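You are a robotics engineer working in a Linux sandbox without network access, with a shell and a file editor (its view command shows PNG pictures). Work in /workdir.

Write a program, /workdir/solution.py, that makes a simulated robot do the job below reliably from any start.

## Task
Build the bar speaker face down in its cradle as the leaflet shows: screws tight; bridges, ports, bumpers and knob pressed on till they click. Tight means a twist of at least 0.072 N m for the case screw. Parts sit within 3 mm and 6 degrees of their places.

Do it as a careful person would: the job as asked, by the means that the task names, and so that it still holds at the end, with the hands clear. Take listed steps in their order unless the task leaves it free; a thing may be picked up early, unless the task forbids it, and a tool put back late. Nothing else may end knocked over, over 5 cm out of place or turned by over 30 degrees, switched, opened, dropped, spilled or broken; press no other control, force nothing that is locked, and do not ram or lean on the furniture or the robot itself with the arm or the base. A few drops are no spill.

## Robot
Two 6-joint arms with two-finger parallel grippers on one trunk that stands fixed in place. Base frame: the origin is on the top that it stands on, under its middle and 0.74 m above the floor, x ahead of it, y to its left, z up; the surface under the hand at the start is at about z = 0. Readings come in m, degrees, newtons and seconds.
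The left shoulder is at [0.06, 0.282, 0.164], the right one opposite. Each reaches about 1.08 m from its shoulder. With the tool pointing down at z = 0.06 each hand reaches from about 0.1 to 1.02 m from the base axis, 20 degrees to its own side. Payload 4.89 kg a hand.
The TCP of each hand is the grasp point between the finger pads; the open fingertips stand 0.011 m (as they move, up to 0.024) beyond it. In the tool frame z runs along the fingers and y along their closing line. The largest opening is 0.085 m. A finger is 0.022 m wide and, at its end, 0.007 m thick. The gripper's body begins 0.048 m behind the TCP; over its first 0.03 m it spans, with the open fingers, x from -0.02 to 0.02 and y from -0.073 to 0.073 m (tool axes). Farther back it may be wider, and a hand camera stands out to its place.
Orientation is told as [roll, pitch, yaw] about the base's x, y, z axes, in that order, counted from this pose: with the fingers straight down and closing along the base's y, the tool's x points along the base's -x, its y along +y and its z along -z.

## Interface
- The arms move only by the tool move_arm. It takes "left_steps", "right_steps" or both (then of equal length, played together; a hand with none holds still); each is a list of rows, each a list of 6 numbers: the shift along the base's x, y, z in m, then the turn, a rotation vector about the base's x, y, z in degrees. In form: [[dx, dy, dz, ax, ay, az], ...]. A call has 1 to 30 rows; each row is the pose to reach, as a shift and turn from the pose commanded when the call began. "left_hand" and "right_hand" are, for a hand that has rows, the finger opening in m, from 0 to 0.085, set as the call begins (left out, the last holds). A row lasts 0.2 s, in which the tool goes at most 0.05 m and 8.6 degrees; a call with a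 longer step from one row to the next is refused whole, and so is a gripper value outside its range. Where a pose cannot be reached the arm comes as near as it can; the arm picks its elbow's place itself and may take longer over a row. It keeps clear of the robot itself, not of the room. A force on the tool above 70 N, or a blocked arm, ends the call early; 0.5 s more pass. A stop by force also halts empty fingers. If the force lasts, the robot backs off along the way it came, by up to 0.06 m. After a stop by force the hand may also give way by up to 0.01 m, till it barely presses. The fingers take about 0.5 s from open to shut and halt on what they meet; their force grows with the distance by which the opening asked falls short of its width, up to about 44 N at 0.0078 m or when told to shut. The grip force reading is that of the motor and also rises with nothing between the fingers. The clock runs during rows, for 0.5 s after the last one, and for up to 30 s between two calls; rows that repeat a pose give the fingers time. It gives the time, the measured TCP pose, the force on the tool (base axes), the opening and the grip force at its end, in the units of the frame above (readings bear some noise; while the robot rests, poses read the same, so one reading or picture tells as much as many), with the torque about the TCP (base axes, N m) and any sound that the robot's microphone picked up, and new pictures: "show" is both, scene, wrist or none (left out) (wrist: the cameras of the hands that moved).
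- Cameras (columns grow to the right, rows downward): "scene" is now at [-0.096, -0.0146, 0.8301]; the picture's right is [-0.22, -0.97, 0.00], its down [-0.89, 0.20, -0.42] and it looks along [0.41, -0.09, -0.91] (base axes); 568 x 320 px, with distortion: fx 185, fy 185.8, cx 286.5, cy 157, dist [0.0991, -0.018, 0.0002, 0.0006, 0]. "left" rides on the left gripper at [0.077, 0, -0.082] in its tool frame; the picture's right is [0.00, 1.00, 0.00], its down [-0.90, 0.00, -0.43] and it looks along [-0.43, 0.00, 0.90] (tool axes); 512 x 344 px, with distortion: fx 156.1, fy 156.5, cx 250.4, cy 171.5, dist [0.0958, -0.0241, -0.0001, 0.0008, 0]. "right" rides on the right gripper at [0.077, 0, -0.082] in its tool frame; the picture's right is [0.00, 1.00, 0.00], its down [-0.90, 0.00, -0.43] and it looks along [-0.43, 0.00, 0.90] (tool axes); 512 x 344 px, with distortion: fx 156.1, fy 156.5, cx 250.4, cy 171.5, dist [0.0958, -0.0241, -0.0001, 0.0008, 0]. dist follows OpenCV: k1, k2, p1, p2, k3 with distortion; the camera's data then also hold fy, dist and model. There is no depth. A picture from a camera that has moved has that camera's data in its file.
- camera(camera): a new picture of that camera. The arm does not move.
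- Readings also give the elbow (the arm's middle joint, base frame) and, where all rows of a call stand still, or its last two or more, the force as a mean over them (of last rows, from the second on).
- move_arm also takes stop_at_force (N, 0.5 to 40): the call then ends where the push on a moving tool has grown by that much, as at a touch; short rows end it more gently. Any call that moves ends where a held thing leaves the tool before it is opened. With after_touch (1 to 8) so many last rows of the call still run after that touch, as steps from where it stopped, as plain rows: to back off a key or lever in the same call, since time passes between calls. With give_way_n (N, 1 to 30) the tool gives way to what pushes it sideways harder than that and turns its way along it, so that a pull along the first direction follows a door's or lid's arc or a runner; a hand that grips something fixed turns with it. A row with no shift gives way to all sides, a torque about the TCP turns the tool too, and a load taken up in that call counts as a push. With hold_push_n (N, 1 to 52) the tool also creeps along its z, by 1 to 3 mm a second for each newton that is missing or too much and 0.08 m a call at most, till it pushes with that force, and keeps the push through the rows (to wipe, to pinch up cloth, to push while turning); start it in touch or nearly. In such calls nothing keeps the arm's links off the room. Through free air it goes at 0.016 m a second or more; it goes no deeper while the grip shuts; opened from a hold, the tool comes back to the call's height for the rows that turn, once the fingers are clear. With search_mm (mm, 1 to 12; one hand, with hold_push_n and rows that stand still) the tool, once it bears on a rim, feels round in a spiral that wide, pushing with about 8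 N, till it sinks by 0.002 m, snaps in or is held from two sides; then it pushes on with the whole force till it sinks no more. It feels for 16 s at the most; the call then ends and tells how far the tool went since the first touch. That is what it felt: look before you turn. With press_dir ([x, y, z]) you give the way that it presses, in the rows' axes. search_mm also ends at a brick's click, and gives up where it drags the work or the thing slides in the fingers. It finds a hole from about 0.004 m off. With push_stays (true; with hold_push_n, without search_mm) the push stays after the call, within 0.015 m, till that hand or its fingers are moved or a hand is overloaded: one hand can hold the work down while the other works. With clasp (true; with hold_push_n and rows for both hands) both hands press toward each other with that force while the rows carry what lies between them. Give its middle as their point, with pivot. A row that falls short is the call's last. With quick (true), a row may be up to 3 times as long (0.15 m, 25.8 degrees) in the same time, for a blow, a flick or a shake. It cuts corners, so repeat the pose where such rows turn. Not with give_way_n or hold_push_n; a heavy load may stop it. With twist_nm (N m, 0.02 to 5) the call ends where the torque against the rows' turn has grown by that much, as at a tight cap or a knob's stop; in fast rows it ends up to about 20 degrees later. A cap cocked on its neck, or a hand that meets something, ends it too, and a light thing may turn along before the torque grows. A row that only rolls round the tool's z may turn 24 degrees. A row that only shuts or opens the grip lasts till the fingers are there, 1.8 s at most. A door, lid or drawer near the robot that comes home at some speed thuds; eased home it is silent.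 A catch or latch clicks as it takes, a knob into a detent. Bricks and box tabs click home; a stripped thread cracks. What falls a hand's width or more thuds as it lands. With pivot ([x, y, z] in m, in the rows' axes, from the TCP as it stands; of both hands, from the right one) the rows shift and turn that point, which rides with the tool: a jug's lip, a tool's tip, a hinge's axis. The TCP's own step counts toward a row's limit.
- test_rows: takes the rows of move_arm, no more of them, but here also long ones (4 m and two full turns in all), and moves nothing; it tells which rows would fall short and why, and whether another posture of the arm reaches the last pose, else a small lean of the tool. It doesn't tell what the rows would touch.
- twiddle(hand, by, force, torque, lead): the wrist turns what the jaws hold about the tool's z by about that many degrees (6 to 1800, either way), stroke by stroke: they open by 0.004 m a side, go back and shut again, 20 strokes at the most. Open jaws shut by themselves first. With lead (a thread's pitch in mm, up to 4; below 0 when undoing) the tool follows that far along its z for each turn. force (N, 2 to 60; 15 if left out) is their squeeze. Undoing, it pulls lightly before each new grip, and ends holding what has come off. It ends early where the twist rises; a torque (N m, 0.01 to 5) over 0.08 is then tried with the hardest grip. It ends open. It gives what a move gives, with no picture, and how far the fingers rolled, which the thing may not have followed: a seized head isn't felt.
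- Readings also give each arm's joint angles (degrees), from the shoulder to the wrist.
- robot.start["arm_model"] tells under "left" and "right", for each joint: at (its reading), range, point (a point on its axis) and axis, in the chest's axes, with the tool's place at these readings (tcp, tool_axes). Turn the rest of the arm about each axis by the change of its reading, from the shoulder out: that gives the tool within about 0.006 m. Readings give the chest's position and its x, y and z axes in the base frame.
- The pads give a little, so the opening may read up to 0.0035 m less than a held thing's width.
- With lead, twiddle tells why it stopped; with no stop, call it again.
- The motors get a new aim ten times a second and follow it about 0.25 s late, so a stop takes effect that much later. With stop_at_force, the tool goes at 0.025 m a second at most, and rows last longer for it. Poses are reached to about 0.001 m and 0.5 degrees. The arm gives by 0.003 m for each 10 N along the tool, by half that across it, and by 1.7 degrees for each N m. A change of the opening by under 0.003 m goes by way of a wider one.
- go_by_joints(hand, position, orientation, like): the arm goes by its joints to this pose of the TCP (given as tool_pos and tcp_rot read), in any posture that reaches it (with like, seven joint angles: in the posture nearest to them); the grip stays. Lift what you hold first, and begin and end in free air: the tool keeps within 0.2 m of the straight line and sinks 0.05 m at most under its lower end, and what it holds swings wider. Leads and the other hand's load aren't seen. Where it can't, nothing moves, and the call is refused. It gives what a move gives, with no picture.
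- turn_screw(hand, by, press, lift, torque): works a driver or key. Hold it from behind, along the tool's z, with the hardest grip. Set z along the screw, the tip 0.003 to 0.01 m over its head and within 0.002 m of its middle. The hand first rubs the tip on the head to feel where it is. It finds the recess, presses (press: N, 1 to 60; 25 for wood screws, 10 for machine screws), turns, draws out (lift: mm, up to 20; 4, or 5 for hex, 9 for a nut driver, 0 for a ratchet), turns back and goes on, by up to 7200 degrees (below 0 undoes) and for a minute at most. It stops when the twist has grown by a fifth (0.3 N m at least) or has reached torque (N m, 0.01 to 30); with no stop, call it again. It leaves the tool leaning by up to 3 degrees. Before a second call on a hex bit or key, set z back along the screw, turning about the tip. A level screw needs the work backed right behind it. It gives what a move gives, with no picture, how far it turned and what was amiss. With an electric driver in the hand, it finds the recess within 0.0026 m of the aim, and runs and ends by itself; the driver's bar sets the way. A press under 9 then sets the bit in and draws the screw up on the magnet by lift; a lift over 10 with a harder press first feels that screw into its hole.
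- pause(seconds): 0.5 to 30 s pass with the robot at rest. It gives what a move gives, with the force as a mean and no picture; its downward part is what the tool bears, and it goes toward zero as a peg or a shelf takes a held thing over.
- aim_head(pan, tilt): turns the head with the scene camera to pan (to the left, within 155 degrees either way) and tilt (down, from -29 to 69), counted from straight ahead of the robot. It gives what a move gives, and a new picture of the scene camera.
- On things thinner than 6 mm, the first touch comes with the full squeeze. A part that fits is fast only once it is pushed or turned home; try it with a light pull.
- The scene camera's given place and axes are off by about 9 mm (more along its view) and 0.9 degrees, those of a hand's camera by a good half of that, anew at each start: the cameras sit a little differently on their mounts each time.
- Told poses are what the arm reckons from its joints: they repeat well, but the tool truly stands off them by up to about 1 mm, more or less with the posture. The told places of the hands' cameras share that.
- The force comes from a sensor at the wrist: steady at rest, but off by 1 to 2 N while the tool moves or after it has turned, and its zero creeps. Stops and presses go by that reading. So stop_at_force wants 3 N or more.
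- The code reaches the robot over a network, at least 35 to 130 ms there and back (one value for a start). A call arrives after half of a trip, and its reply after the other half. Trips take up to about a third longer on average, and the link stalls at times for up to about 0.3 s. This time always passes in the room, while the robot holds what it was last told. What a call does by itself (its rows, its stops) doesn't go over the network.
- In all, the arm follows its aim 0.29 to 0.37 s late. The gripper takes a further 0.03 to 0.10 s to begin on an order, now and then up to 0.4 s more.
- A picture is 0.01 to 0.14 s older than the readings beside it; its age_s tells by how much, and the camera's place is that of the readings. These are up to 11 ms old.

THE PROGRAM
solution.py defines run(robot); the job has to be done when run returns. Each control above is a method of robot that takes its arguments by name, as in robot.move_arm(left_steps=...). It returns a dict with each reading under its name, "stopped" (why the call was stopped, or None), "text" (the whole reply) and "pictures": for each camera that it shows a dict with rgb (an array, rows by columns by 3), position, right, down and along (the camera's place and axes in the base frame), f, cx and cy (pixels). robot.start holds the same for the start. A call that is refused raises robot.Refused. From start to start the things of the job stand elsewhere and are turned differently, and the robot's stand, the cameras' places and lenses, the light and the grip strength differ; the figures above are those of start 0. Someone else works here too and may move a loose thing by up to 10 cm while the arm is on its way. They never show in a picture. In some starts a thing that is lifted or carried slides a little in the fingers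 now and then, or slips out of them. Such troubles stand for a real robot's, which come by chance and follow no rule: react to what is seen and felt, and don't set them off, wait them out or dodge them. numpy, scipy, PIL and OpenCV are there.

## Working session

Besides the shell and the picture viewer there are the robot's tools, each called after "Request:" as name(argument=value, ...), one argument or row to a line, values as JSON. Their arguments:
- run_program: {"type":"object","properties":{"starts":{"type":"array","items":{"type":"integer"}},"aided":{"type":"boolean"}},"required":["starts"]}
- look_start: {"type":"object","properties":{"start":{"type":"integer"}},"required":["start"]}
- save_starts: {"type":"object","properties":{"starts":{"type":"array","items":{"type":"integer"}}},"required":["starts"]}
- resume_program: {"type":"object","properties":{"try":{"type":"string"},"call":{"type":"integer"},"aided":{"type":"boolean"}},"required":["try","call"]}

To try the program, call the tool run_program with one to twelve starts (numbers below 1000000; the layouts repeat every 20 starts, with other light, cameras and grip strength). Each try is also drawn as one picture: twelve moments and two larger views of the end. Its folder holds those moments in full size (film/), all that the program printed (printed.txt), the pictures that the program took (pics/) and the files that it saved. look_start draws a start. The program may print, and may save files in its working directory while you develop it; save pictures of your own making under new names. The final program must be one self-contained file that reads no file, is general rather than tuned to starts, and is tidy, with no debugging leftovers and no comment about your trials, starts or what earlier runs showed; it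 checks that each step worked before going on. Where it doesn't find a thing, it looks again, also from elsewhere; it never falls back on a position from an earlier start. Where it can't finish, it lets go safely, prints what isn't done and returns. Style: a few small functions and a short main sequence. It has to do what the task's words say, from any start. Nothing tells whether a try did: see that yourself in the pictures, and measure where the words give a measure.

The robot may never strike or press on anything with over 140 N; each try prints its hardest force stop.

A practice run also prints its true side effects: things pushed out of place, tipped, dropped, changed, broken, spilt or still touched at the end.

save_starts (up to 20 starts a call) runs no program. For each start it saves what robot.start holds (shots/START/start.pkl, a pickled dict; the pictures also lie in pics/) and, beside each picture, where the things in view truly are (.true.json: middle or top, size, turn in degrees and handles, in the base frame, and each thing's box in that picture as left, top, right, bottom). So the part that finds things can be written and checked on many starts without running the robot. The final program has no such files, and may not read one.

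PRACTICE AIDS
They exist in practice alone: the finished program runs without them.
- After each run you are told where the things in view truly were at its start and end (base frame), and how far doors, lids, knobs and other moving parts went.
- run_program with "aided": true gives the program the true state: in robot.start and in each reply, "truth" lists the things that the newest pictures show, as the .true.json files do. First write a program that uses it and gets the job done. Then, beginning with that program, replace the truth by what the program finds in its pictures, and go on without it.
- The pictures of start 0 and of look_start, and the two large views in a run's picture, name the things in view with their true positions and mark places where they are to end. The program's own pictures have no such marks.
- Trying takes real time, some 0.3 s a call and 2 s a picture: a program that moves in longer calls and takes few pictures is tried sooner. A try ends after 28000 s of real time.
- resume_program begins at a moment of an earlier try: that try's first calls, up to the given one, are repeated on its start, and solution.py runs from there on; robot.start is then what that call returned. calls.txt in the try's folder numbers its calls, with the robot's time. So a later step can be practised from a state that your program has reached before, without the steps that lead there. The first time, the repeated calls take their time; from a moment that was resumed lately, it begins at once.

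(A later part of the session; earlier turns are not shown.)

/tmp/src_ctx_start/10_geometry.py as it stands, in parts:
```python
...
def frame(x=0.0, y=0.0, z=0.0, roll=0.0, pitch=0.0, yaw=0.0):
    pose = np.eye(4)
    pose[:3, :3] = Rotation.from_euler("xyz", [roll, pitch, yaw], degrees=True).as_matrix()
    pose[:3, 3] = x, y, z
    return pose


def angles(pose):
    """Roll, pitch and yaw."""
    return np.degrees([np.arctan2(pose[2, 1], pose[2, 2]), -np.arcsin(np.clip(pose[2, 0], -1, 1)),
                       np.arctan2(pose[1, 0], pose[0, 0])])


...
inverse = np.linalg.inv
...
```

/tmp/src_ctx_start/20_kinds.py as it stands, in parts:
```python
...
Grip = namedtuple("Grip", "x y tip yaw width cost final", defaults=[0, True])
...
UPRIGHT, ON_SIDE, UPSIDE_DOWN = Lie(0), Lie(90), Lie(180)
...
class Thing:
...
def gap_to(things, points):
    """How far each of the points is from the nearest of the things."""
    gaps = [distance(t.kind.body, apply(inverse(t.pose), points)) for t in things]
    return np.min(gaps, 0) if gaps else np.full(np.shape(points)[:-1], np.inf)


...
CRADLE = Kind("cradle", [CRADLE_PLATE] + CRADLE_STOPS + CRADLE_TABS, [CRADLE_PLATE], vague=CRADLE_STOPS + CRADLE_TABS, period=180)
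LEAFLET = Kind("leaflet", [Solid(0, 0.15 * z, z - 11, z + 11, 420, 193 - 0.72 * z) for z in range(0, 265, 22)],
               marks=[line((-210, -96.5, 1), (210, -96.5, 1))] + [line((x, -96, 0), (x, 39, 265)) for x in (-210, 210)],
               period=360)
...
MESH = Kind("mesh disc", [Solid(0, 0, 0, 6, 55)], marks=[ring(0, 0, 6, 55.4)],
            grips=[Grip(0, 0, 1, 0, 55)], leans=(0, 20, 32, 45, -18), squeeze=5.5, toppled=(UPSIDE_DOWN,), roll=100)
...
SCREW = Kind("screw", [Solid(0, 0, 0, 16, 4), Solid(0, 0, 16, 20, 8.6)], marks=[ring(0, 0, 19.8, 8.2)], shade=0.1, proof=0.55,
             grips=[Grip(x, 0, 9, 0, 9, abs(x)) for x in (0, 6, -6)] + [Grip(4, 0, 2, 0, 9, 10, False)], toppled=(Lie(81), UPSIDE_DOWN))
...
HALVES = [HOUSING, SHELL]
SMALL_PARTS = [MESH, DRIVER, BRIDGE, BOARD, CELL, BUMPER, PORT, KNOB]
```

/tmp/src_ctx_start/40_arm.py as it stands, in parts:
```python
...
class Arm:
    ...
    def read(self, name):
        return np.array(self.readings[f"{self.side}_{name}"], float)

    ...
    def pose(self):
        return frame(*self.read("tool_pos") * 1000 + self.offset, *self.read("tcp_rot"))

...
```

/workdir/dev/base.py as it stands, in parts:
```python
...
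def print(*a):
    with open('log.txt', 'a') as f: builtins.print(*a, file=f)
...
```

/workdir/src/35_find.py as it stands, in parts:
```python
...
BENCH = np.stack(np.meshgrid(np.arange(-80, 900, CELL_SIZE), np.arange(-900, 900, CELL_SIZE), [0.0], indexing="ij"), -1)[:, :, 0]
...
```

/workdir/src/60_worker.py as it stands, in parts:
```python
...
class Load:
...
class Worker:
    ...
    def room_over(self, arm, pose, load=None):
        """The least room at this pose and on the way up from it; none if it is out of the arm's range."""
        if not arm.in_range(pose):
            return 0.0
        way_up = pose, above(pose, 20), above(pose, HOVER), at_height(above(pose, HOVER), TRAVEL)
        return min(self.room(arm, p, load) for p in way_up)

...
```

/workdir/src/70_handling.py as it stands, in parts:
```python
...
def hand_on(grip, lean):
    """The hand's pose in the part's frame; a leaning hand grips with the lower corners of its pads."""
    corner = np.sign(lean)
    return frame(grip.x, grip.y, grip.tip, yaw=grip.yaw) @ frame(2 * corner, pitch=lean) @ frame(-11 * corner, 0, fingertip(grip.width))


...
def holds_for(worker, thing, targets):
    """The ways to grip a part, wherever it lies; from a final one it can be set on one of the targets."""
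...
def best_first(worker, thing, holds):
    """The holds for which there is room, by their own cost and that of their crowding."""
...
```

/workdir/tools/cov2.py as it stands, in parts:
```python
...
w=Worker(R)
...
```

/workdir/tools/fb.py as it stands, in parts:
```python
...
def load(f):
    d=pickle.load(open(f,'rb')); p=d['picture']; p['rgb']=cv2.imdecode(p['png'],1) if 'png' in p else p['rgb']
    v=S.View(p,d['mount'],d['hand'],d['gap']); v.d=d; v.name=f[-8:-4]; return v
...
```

View /workdir/runs/057_start281/film.png

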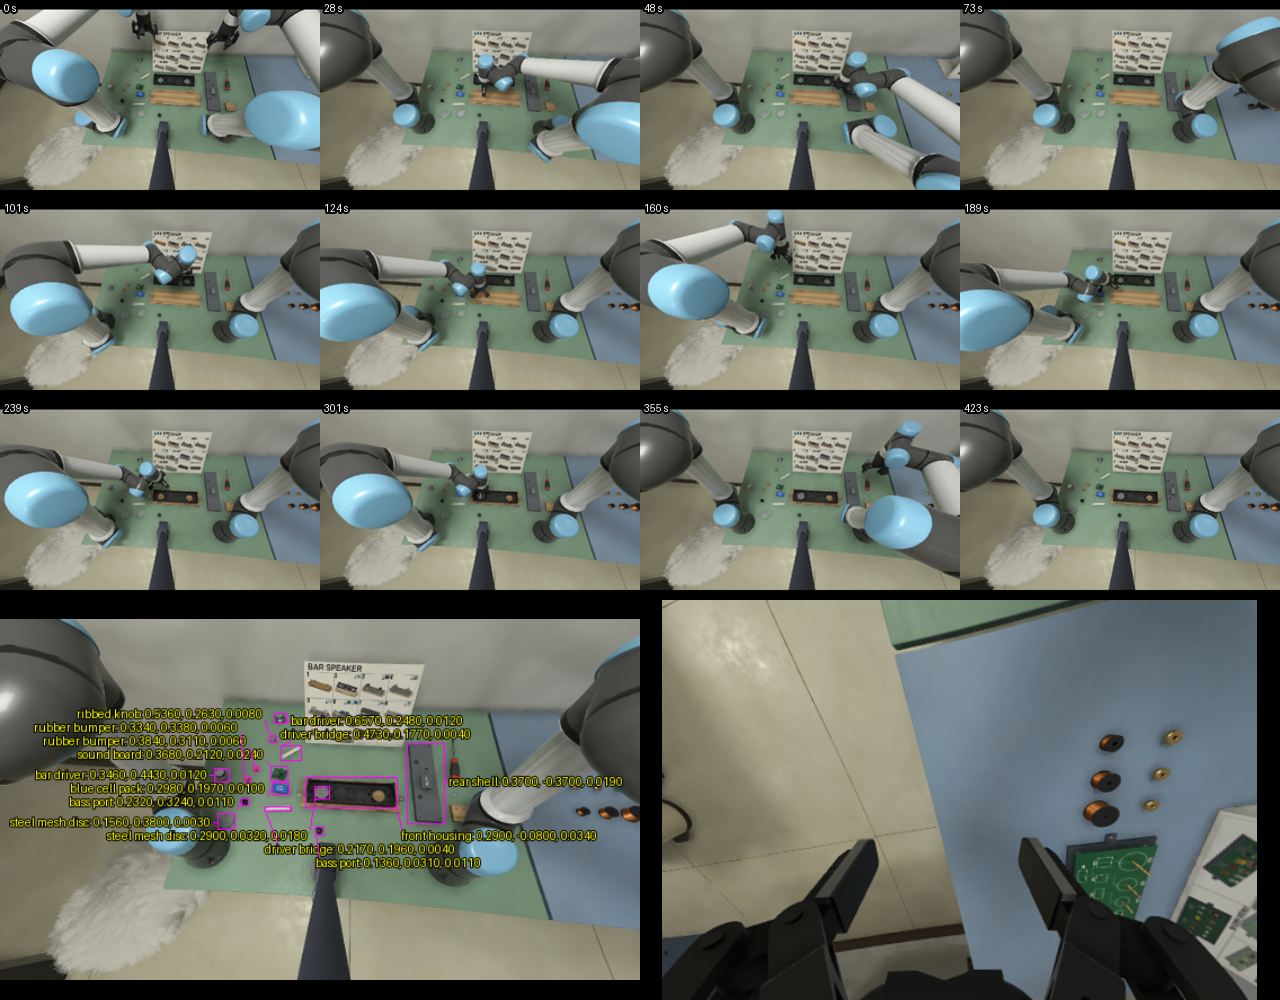

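View /workdir/v/ends.png

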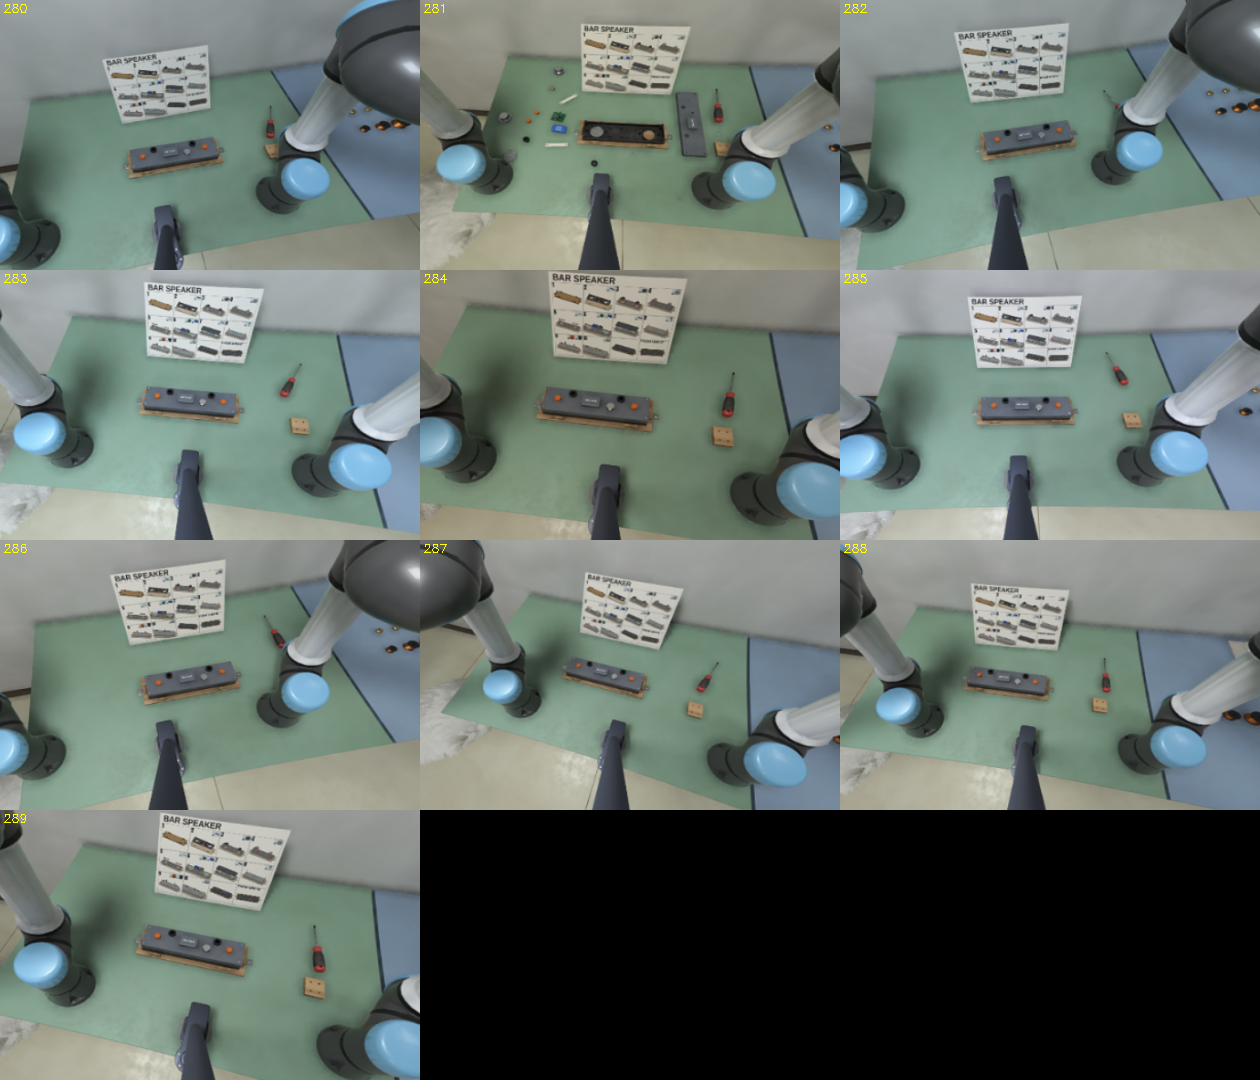

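View /workdir/v/a.png

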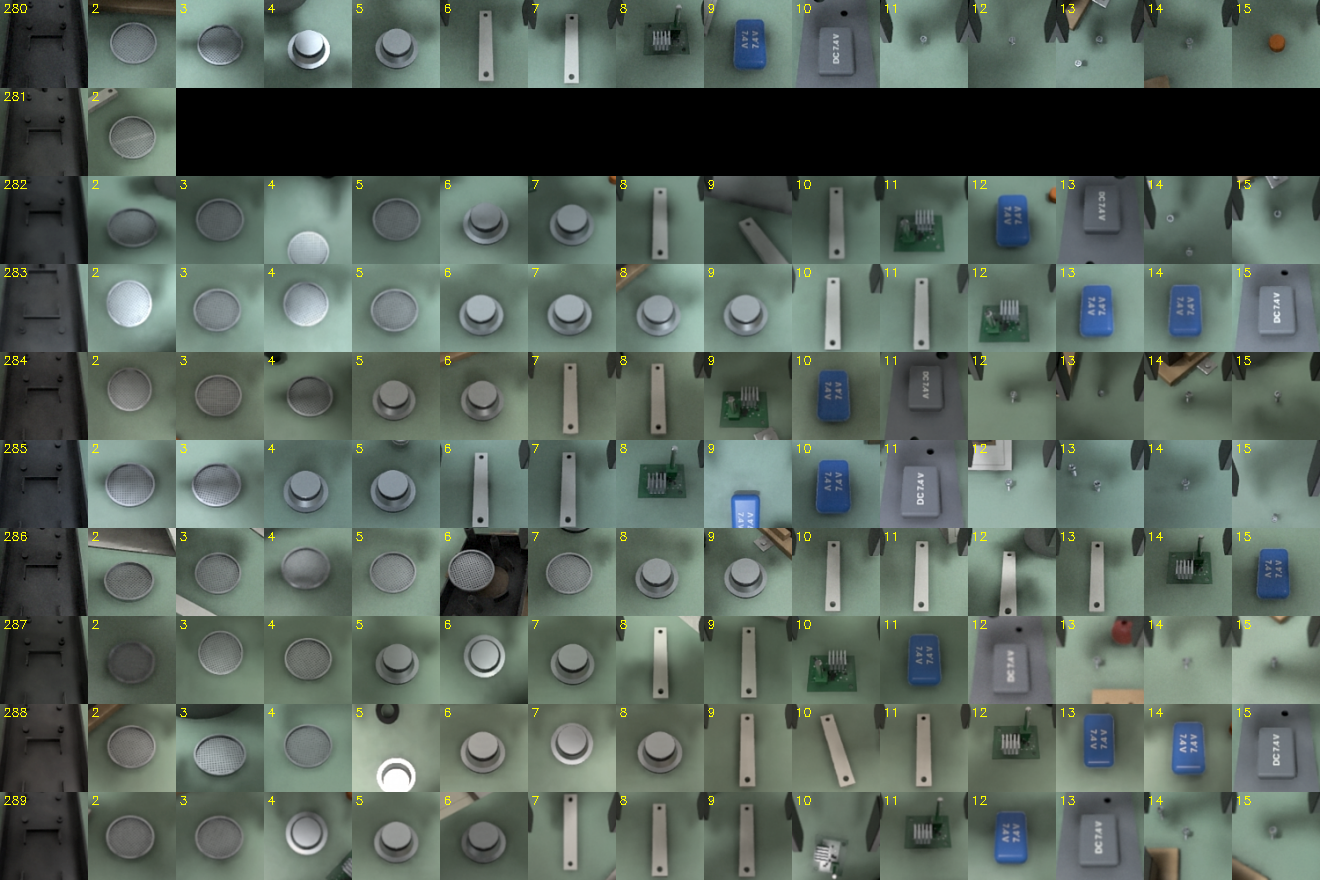

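View /workdir/v/b.png

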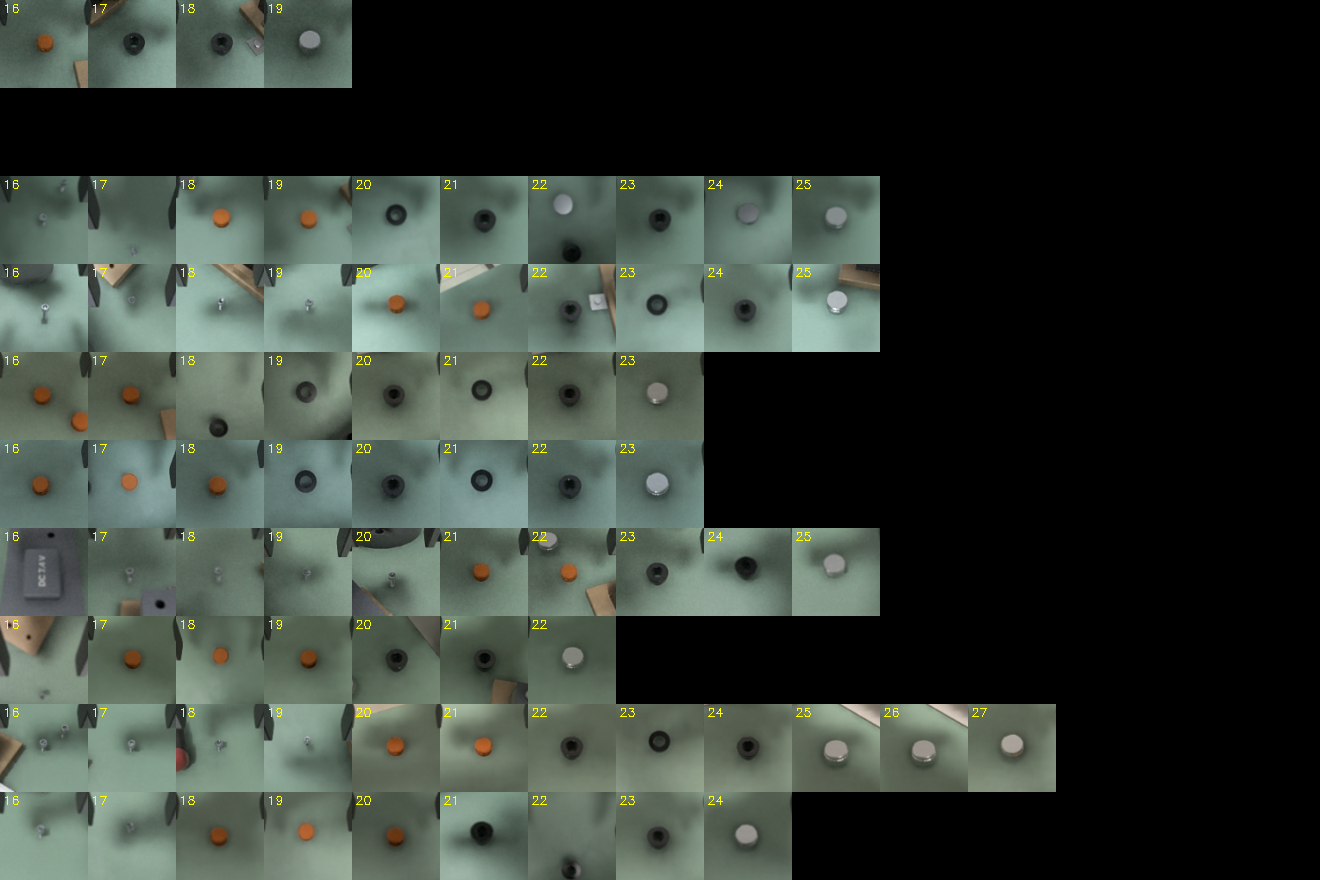

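```bash
cd /workdir; cat src/20_kinds.py; sed -n 1,40p tools/cov3.py
```

```text
# ---------------------------------------------------------------- the things
# Each has its origin under its middle and stands as it is built in.

MAT, GREEN, ORANGE, BLUE, WOOD, DARK, GREY, HIDDEN = range(8)

# Where the fingertips go, the hand's yaw, the width between the pads, how poor a grip it is,
# and whether the part can be built in from it.
Grip = namedtuple("Grip", "x y tip yaw width cost final", defaults=[0, True])

# How a part lies: spun about its own axis, then tipped over.
Lie = namedtuple("Lie", "tilt spin", defaults=[90])
UPRIGHT, ON_SIDE, UPSIDE_DOWN = Lie(0), Lie(90), Lie(180)


@dataclass(eq=False)
class Kind:
    name: str
    body: list
    outline: list = ()      # solids whose silhouette shows well
    marks: list = ()        # other edges that show well
    vague: list = ()        # solids around whatever spoils those edges
    spots: tuple = ()       # points that differ in colour from a second set; on a green thing they are greener
    faint: float = 0.08     # a contrast of those spots that tells nothing
    colours: tuple = (GREY,)
    proof: float = 0.95     # the score that a stray one needs, so that nothing else of its colour is taken for it
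    shade: float = 0.3      # how much brightness counts against hue at its edges
    period: int = 0         # the turn after which it looks the same; 0 if it is round
    grips: list = ()
    leans: tuple = (0, 20, 32, 45, 60, -18)     # of a hand that grips it
    spare: float = 14.0     # how much wider than it the fingers come
    squeeze: float = 7.0    # and how much narrower they are told to shut
    toppled: tuple = ()     # how else it may come to lie
    roll: float = 81.0      # by how much a hand can right it in one go

    @cached_property
    def points(self):
        return skeleton(self.body)

    @cached_property
    def size(self):
        return max(s.length for s in self.body)

    @cached_property
    def waist(self):
        """The middle of its widest part."""
        return next(np.array([0, 0, (s.bottom + s.top) / 2]) for s in self.body if s.length == self.size)

    def resting(self, place, yaw, lie):
        """Its pose with the waist over this place of what it rests on, and the top tipped toward the yaw."""
        pose = frame(pitch=lie.tilt, yaw=yaw) @ frame(*-self.waist, yaw=lie.spin)
        return frame(*place) @ raised(pose, -apply(pose, self.points)[:, 2].min())


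@dataclass(eq=False)
class Thing:
    kind: Kind
    pose: np.ndarray
    sure: bool = True       # not so a part that was only seen from afar, and dimly or at a new place

    @property
    def middle(self):
        return apply(self.pose, self.kind.waist)


def gap_to(things, points):
    """How far each of the points is from the nearest of the things."""
    gaps = [distance(t.kind.body, apply(inverse(t.pose), points)) for t in things]
    return np.min(gaps, 0) if gaps else np.full(np.shape(points)[:-1], np.inf)


def rings(places, z, diameter):
    return [ring(x, y, z, diameter) for x, y in places]


def dots(edges):
    return np.vstack(edges)[:, :3]


def cell_ribs(*rows):
    return dots([line((a, side * y, 6.5), (b, side * y, 6.5))
                 for a, b in ((-51, -47), (-13, -6)) for y in rows for side in (-1, 1)])


DRIVER_PLACES = [(-112, 0), (112, 0)]
SCREW_PLACES = corners(0, 0, 320.8, 70.4)
PORT_PLACES = [(-78, 25), (78, 25)]
BUMPER_PLACES = [(-122.4, 0), (122.4, 0)]
KNOB_PLACE = (48, -12)

CRADLE_PLATE = Solid(0, 0, 0, 11.3, 379, 124)
CRADLE_STOPS = [Solid(x, y, 11, 35, 44, 15) for x, y in corners(0, 0, 240, 106)] + [Solid(x, 0, 11, 35, 15, 44) for x in (-178, 178)]
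CRADLE_TABS = [s for side in (-1, 1) for s in (Solid(202 * side, 0, 0, 4, 26, 28), Solid(204 * side, 0, 4, 9, 11))]
CRADLE = Kind("cradle", [CRADLE_PLATE] + CRADLE_STOPS + CRADLE_TABS, [CRADLE_PLATE], vague=CRADLE_STOPS + CRADLE_TABS, period=180)

LEAFLET = Kind("leaflet", [Solid(0, 0.15 * z, z - 11, z + 11, 420, 193 - 0.72 * z) for z in range(0, 265, 22)],
               marks=[line((-210, -96.5, 1), (210, -96.5, 1))] + [line((x, -96, 0), (x, 39, 265)) for x in (-210, 210)],
               period=360)

POSTS = [Solid(x, y, 0, 43, 11) for x, y in SCREW_PLACES] + [Solid(x, 0, 0, 39, 8) for x in (-152, -72, 72, 152)]
WALLS = [s for side in (-1, 1) for s in (Solid(0, 43.7 * side, 0, 23.4, 340, 2.6), Solid(168.7 * side, 0, 0, 23.4, 2.6, 90))]
HOUSING = Kind("front housing", [Solid(0, 0, 0, 1.2, 340, 90)] + WALLS + POSTS,
               [Solid(0, 0, 0.4, 23.4, 339.7, 90)], rings(DRIVER_PLACES, 1, 47.1),
               vague=[grown(s, 1) for s in POSTS], spots=(cell_ribs(20.4), cell_ribs(12, 28)), colours=(DARK, GREY), period=360,
               grips=[grip for yaw in (0, 180) for grip in (Grip(-5, 0, 3.3, yaw, 43), Grip(0, -43.7, 8, yaw, 2.7, 25),
                                                           Grip(0, 43.7, 8, yaw, 2.7, 25))],
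               leans=(0,), spare=7, squeeze=9, toppled=(ON_SIDE, Lie(-90)))

SHELL_BOX, HUMP = Solid(0, 0, 0.4, 22.3, 339.8, 89.7), Solid(-16, 0, 22, 38, 57, 40)
SHELL_FITTINGS = [Solid(x, y, 21, top, size) for places, top, size in (
    (PORT_PLACES, 22, 19), (SCREW_PLACES, 27, 9), (BUMPER_PLACES, 27, 5), ([KNOB_PLACE], 22, 10)) for x, y in places]
SHELL = Kind("rear shell", [SHELL_BOX, HUMP], [SHELL_BOX],
             rings(PORT_PLACES, 22.1, 18.8) + rings([KNOB_PLACE], 22.1, 10.2) + rings(SCREW_PLACES, 22.1, 5.1),
             vague=[HUMP], spots=(dots(rings(PORT_PLACES, 22, 10)), dots(rings(PORT_PLACES, 22, 30))), period=360,
             grips=[Grip(-5, 0, 24.5, yaw, 40) for yaw in (0, 180)], leans=(0,), squeeze=9, toppled=(ON_SIDE, Lie(-90)))

MESH_FLOOR = (0, 0, 1.7)
MESH = Kind("mesh disc", [Solid(0, 0, 0, 6, 55)], marks=[ring(0, 0, 6, 55.4)],
            grips=[Grip(0, 0, 1, 0, 55)], leans=(0, 20, 32, 45, -18), squeeze=5.5, toppled=(UPSIDE_DOWN,), roll=100)

DRIVER = Kind("driver", [Solid(0, 0, 0, 6, 55), Solid(0, 0, 6, 22, 36), Solid(0, 0, 22, 24, 33.9)],
              marks=[ring(0, 0, 24, 33.9), ring(0, 0, 6, 55)],
              spots=(dots([ring(0, 0, 18.5, 36.5)]), dots([ring(0, 0, 24, 20)])), grips=[Grip(0, 0, 14, 0, 36)],
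              toppled=(Lie(120), UPSIDE_DOWN), roll=126)

BRIDGE = Kind("bridge", [Solid(0, 0, 0, 8, 94, 16)], marks=rectangle(0, 0, 8, 94, 16.1) + rings([(-40, 0), (40, 0)], 8, 5),
              period=180, grips=[Grip(x, 0, 1.2, 0, 16, x / 4, x == 0) for x in (0, 26, 38)], toppled=(ON_SIDE,))

BOARD_FITTINGS = [Solid(-11, 6, 1, 19.5, 18, 20), Solid(10, -12, 1, 14, 14, 14), Solid(10, -12, 14, 48, 6)]
BOARD = Kind("sound board", [Solid(0, 0, 0, 1.6, 48, 58)] + BOARD_FITTINGS,
             marks=rectangle(0, 0, 1.6, 48, 58) + [ring(10, -12, 48, 6)], vague=[grown(s, 1.5) for s in BOARD_FITTINGS[:2]],
             spots=(dots([ring(10, -12, 14, 11)]), dots([ring(-11, 6, 19.5, 10)])), colours=(GREEN,), proof=0.45, period=360,
             grips=[Grip(-13, 6, 6, yaw, 20) for yaw in (0, 180)] + [Grip(10, -12, 24, yaw, 6, 0, False) for yaw in range(0, 360, 20)],
             toppled=tuple(Lie(110, spin) for spin in range(0, 360, 90)))

CELL = Kind("cell pack", [Solid(0, 0, 0, 19, 65, 37)], [Solid(0, 0, 4, 15, 63.4, 36), Solid(0, 0, 0.5, 18.5, 57, 29)],
            vague=[Solid(x, y, 0, 19, 8) for x, y in corners(0, 0, 63, 36)], colours=(BLUE,), proof=0.6, faint=0.15, period=180,
            spots=(dots([line((-12, y, 19), (12, y, 19)) for y in (-8, -5, 5, 8)]), dots([line((x, -9, 19), (x, 9, 19)) for x in (-21, 21)])),
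            grips=[Grip(0, 0, 5, 0, 37), Grip(12, 0, 3, 0, 37, 6, False), Grip(0, 0, 3, 90, 65, 6, False)],
            toppled=(ON_SIDE, UPSIDE_DOWN))

SCREW = Kind("screw", [Solid(0, 0, 0, 16, 4), Solid(0, 0, 16, 20, 8.6)], marks=[ring(0, 0, 19.8, 8.2)], shade=0.1, proof=0.55,
             grips=[Grip(x, 0, 9, 0, 9, abs(x)) for x in (0, 6, -6)] + [Grip(4, 0, 2, 0, 9, 10, False)], toppled=(Lie(81), UPSIDE_DOWN))

BORE = dots([ring(0, 0, 0, 2.5)]), dots([ring(0, 0, 0, 10)])

BUMPER_BODY = [Solid(0, 0, 0, 6, 18.4), Solid(0, 0, 6, 11, 19.2), Solid(0, 0, 11, 12, 17)]
BUMPER = Kind("bumper", BUMPER_BODY, BUMPER_BODY, spots=BORE, faint=0.3, colours=(ORANGE,), proof=0.8,
              grips=[Grip(0, 0, 2, 0, 20)], toppled=(ON_SIDE, UPSIDE_DOWN))

PORT_BODY = [Solid(0, 0, 0, 14, 17), Solid(0, 0, 14, 22, 26.3)]
PORT = Kind("port", PORT_BODY, PORT_BODY, [ring(0, 0, 22, 13.8)], colours=(DARK, GREY),
            spots=(dots([ring(0, 0, 22, 9)]), dots([ring(0, 0, 22, 20)])),
            grips=[Grip(0, 0, 15.5, 0, 27), Grip(2, 0, 3, 0, 27, 10, False)], toppled=(Lie(73), UPSIDE_DOWN))

KNOB = Kind("knob", [Solid(0, 0, 0, 14, 26), Solid(0, 0, 14, 15, 24.2)], marks=[ring(0, 0, 14.8, 24.2)],
            spots=BORE, faint=0.3, grips=[Grip(0, 0, 1.5, 0, 26)], toppled=(ON_SIDE, UPSIDE_DOWN))

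LEDGE = Solid(-20, 0, 85, 105, 190, 58)                         # on the mast
COLLARS = [Solid(60, y, 36, 75, 204) for y in (-420, 420)]      # around the arms' feet
STAND = [Solid(-3, 0, 0, 85, 96), LEDGE, Solid(-30, 0, 100, 800, 100, 60)] + [Solid(60, y, 0, 100, 152) for y in (-420, 420)]

HALVES = [HOUSING, SHELL]
SMALL_PARTS = [MESH, DRIVER, BRIDGE, BOARD, CELL, BUMPER, PORT, KNOB]


exec(open('cov2.py').read().split('P=pickle')[0])
S={}
for f in sorted(glob.glob('/workdir/runs/0[3-4]*/state_*.pk')):
    s=pickle.load(open(f,'rb'))
    if s['step']==0 and s['tall']: S[int(f.split('start')[1].split('/')[0])%20]=s
print(len(S),[(k,s['tall'][0][1][:2,3].round().tolist()) for k,s in sorted(S.items())])
F=FIRST_SURVEY[1:]; strip=(BENCH[...,0]>560)&(BENCH[...,0]<700)&(BENCH[...,1]>130)&(BENCH[...,1]<600)
n0=cover(sv(F))
print('base',np.mean(n0[strip]>0),np.mean(n0[strip]>1))
for st in FIRST_SURVEY[-2:]+[(400,-18,250,-20),(360,-16,240,-20),(360,-20,250,-20),(370,-22,260,-20),(350,-20,240,-25),(380,-20,270,-15),(380,-24,260,-15),(430,-26,220,-20),(410,-8,220,-20),(420,14,220,-20),(390,-26,220,-20)]:
    rooms=[]
    for s in S.values():
        w.bench.tall=[Thing(LEAFLET,s['tall'][0][1])]; w.bench.wall=s['wall']
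        for a in w.arms:
            r,b,z,p=st; rooms.append(w.room(a,camera_at(*a.around(r,b),z,a.sign*b,p)))
    n=n0+cover(sv([st]))
    print(st,np.sort(rooms)[:4].round(),'%.2f %.2f'%(np.mean(n[strip]>0),np.mean(n[strip]>1)),[int(n[cell_of(frame(*p))]) for p in ((652,243),(630,150),(632,265),(665,500))])
```

```bash
cd /workdir/tools; cat > r281.py <<'EOF'
exec(open('cov2.py').read().split('P=pickle')[0])
K={k.name:k for k in [CRADLE,LEAFLET,SCREW]+HALVES+SMALL_PARTS}
for f in sorted(glob.glob('/workdir/runs/0[3-5]*/state_*.pk')):
    t=pickle.load(open(f,'rb'))
    if t['step']==1 and t['tall'] and int(f.split('start')[1].split('/')[0])%20==1: s=t; print(f)
b=w.bench; up=lambda ts:[Thing(K[n],p) for n,p in ts]
b.built,b.loose,b.tall,b.wall=up(s['built']),[t for t in up(s['loose']) if t.kind is not MESH],up(s['tall']),s['wall']
b.on_mat,b.bare=(np.unpackbits(s[k])[:b.bare.size].reshape(b.bare.shape)>0 for k in ('on_mat','bare'))
m=Thing(MESH,frame(156,380)); b.loose.append(m); w.arm=w.arms[1]
b.bare|=gap_to([Thing(MESH,frame(132,285)),Thing(MESH,frame(148,169))],BENCH+(0,0,1))<16
L,G=MESH.leans,MESH.grips
for leans,grips in [(L,G),(L+(52,),G),(L+(60,),G),(L,G+[Grip(8,0,1,0,55,60,False)])]:
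    MESH.leans,MESH.grips=leans,grips
    hs=list(best_first(w,m,holds_for(w,m,[])))
    print(leans,len(grips),len(hs),[(h.arm.side,round(float(h.cost)),angles(h.reach)[1:].round().tolist(),round(float(w.room_over(h.arm,m.pose@h.reach)))) for h in hs[:4]])
EOF
timeout 100 python r281.py
```

```text
/workdir/runs/037_start141/state_170.pk
/workdir/runs/040_start181/state_142.pk
/workdir/runs/041_start201/state_140.pk
/workdir/runs/043_start221/state_128.pk
/workdir/runs/050_start301/state_134.pk
(0, 20, 32, 45, -18) 1 0 []
(0, 20, 32, 45, -18, 52) 1 0 []
(0, 20, 32, 45, -18, 60) 1 0 []
(0, 20, 32, 45, -18) 2 0 []
```

```bash
cd /workdir/tools; python - <<'EOF'
src=open('r281.py').read().split('L,G=')[0]
exec(src)
for lean in (45,52,60):
  for gx in (0,5,8):
    g=Grip(gx,0,1,0,55); hand=hand_on(g,lean)
    for arm in w.arms[:1]:
      best=[]
      for turn in range(-75,45,15):
        reach=frame(yaw=turn)@hand; pose=m.pose@reach
        load=Load(MESH,inverse(reach),69,m.pose,UPRIGHT)
        best.append((round(float(w.room_over(arm,pose,load)),1),round(float(w.room_over(arm,pose)),1),turn))
      print(lean,gx,arm.side,'with load',max(best),'empty',max(best,key=lambda x:x[1]))
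EOF
```

```text
/workdir/runs/037_start141/state_170.pk
/workdir/runs/040_start181/state_142.pk
/workdir/runs/041_start201/state_140.pk
/workdir/runs/043_start221/state_128.pk
/workdir/runs/050_start301/state_134.pk
45 0 right with load (0.0, 0.0, 30) empty (0.0, 0.0, 15)
45 5 right with load (0.0, 0.0, 30) empty (0.0, 0.0, 15)
45 8 right with load (0.0, 0.0, 30) empty (0.0, 0.0, 15)
52 0 right with load (0.0, 0.0, 30) empty (0.0, 0.0, 15)
52 5 right with load (2.6, 2.6, -45) empty (2.6, 2.6, -45)
52 8 right with load (3.5, 5.4, -45) empty (3.5, 5.4, -45)
60 0 right with load (3.5, 9.0, -30) empty (3.5, 9.0, -30)
60 5 right with load (3.5, 10.8, -30) empty (3.5, 10.8, -30)
60 8 right with load (3.5, 12.4, -30) empty (3.5, 12.4, -30)
```

```bash
cd /workdir; md5sum solution.py runs/056_start290/solution.py runs/057_start289/solution.py; python -c "import solution; print(solution.run)"; grep -h withstands runs/05[67]_start*/printed.txt | awk '{print $7}' | sort | uniq -c
```

```text
dbdd4d38da23d76f3703aa083a9f4953  solution.py
dbdd4d38da23d76f3703aa083a9f4953  runs/056_start290/solution.py
dbdd4d38da23d76f3703aa083a9f4953  runs/057_start289/solution.py
<function run at 0x7fe8a479d300>
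      2 0.08
      1 0.09
      6 0.10
      5 0.11
      7 0.12
      4 0.13
      4 0.14
      1 0.15
      1 0.17
     45 0.18
```

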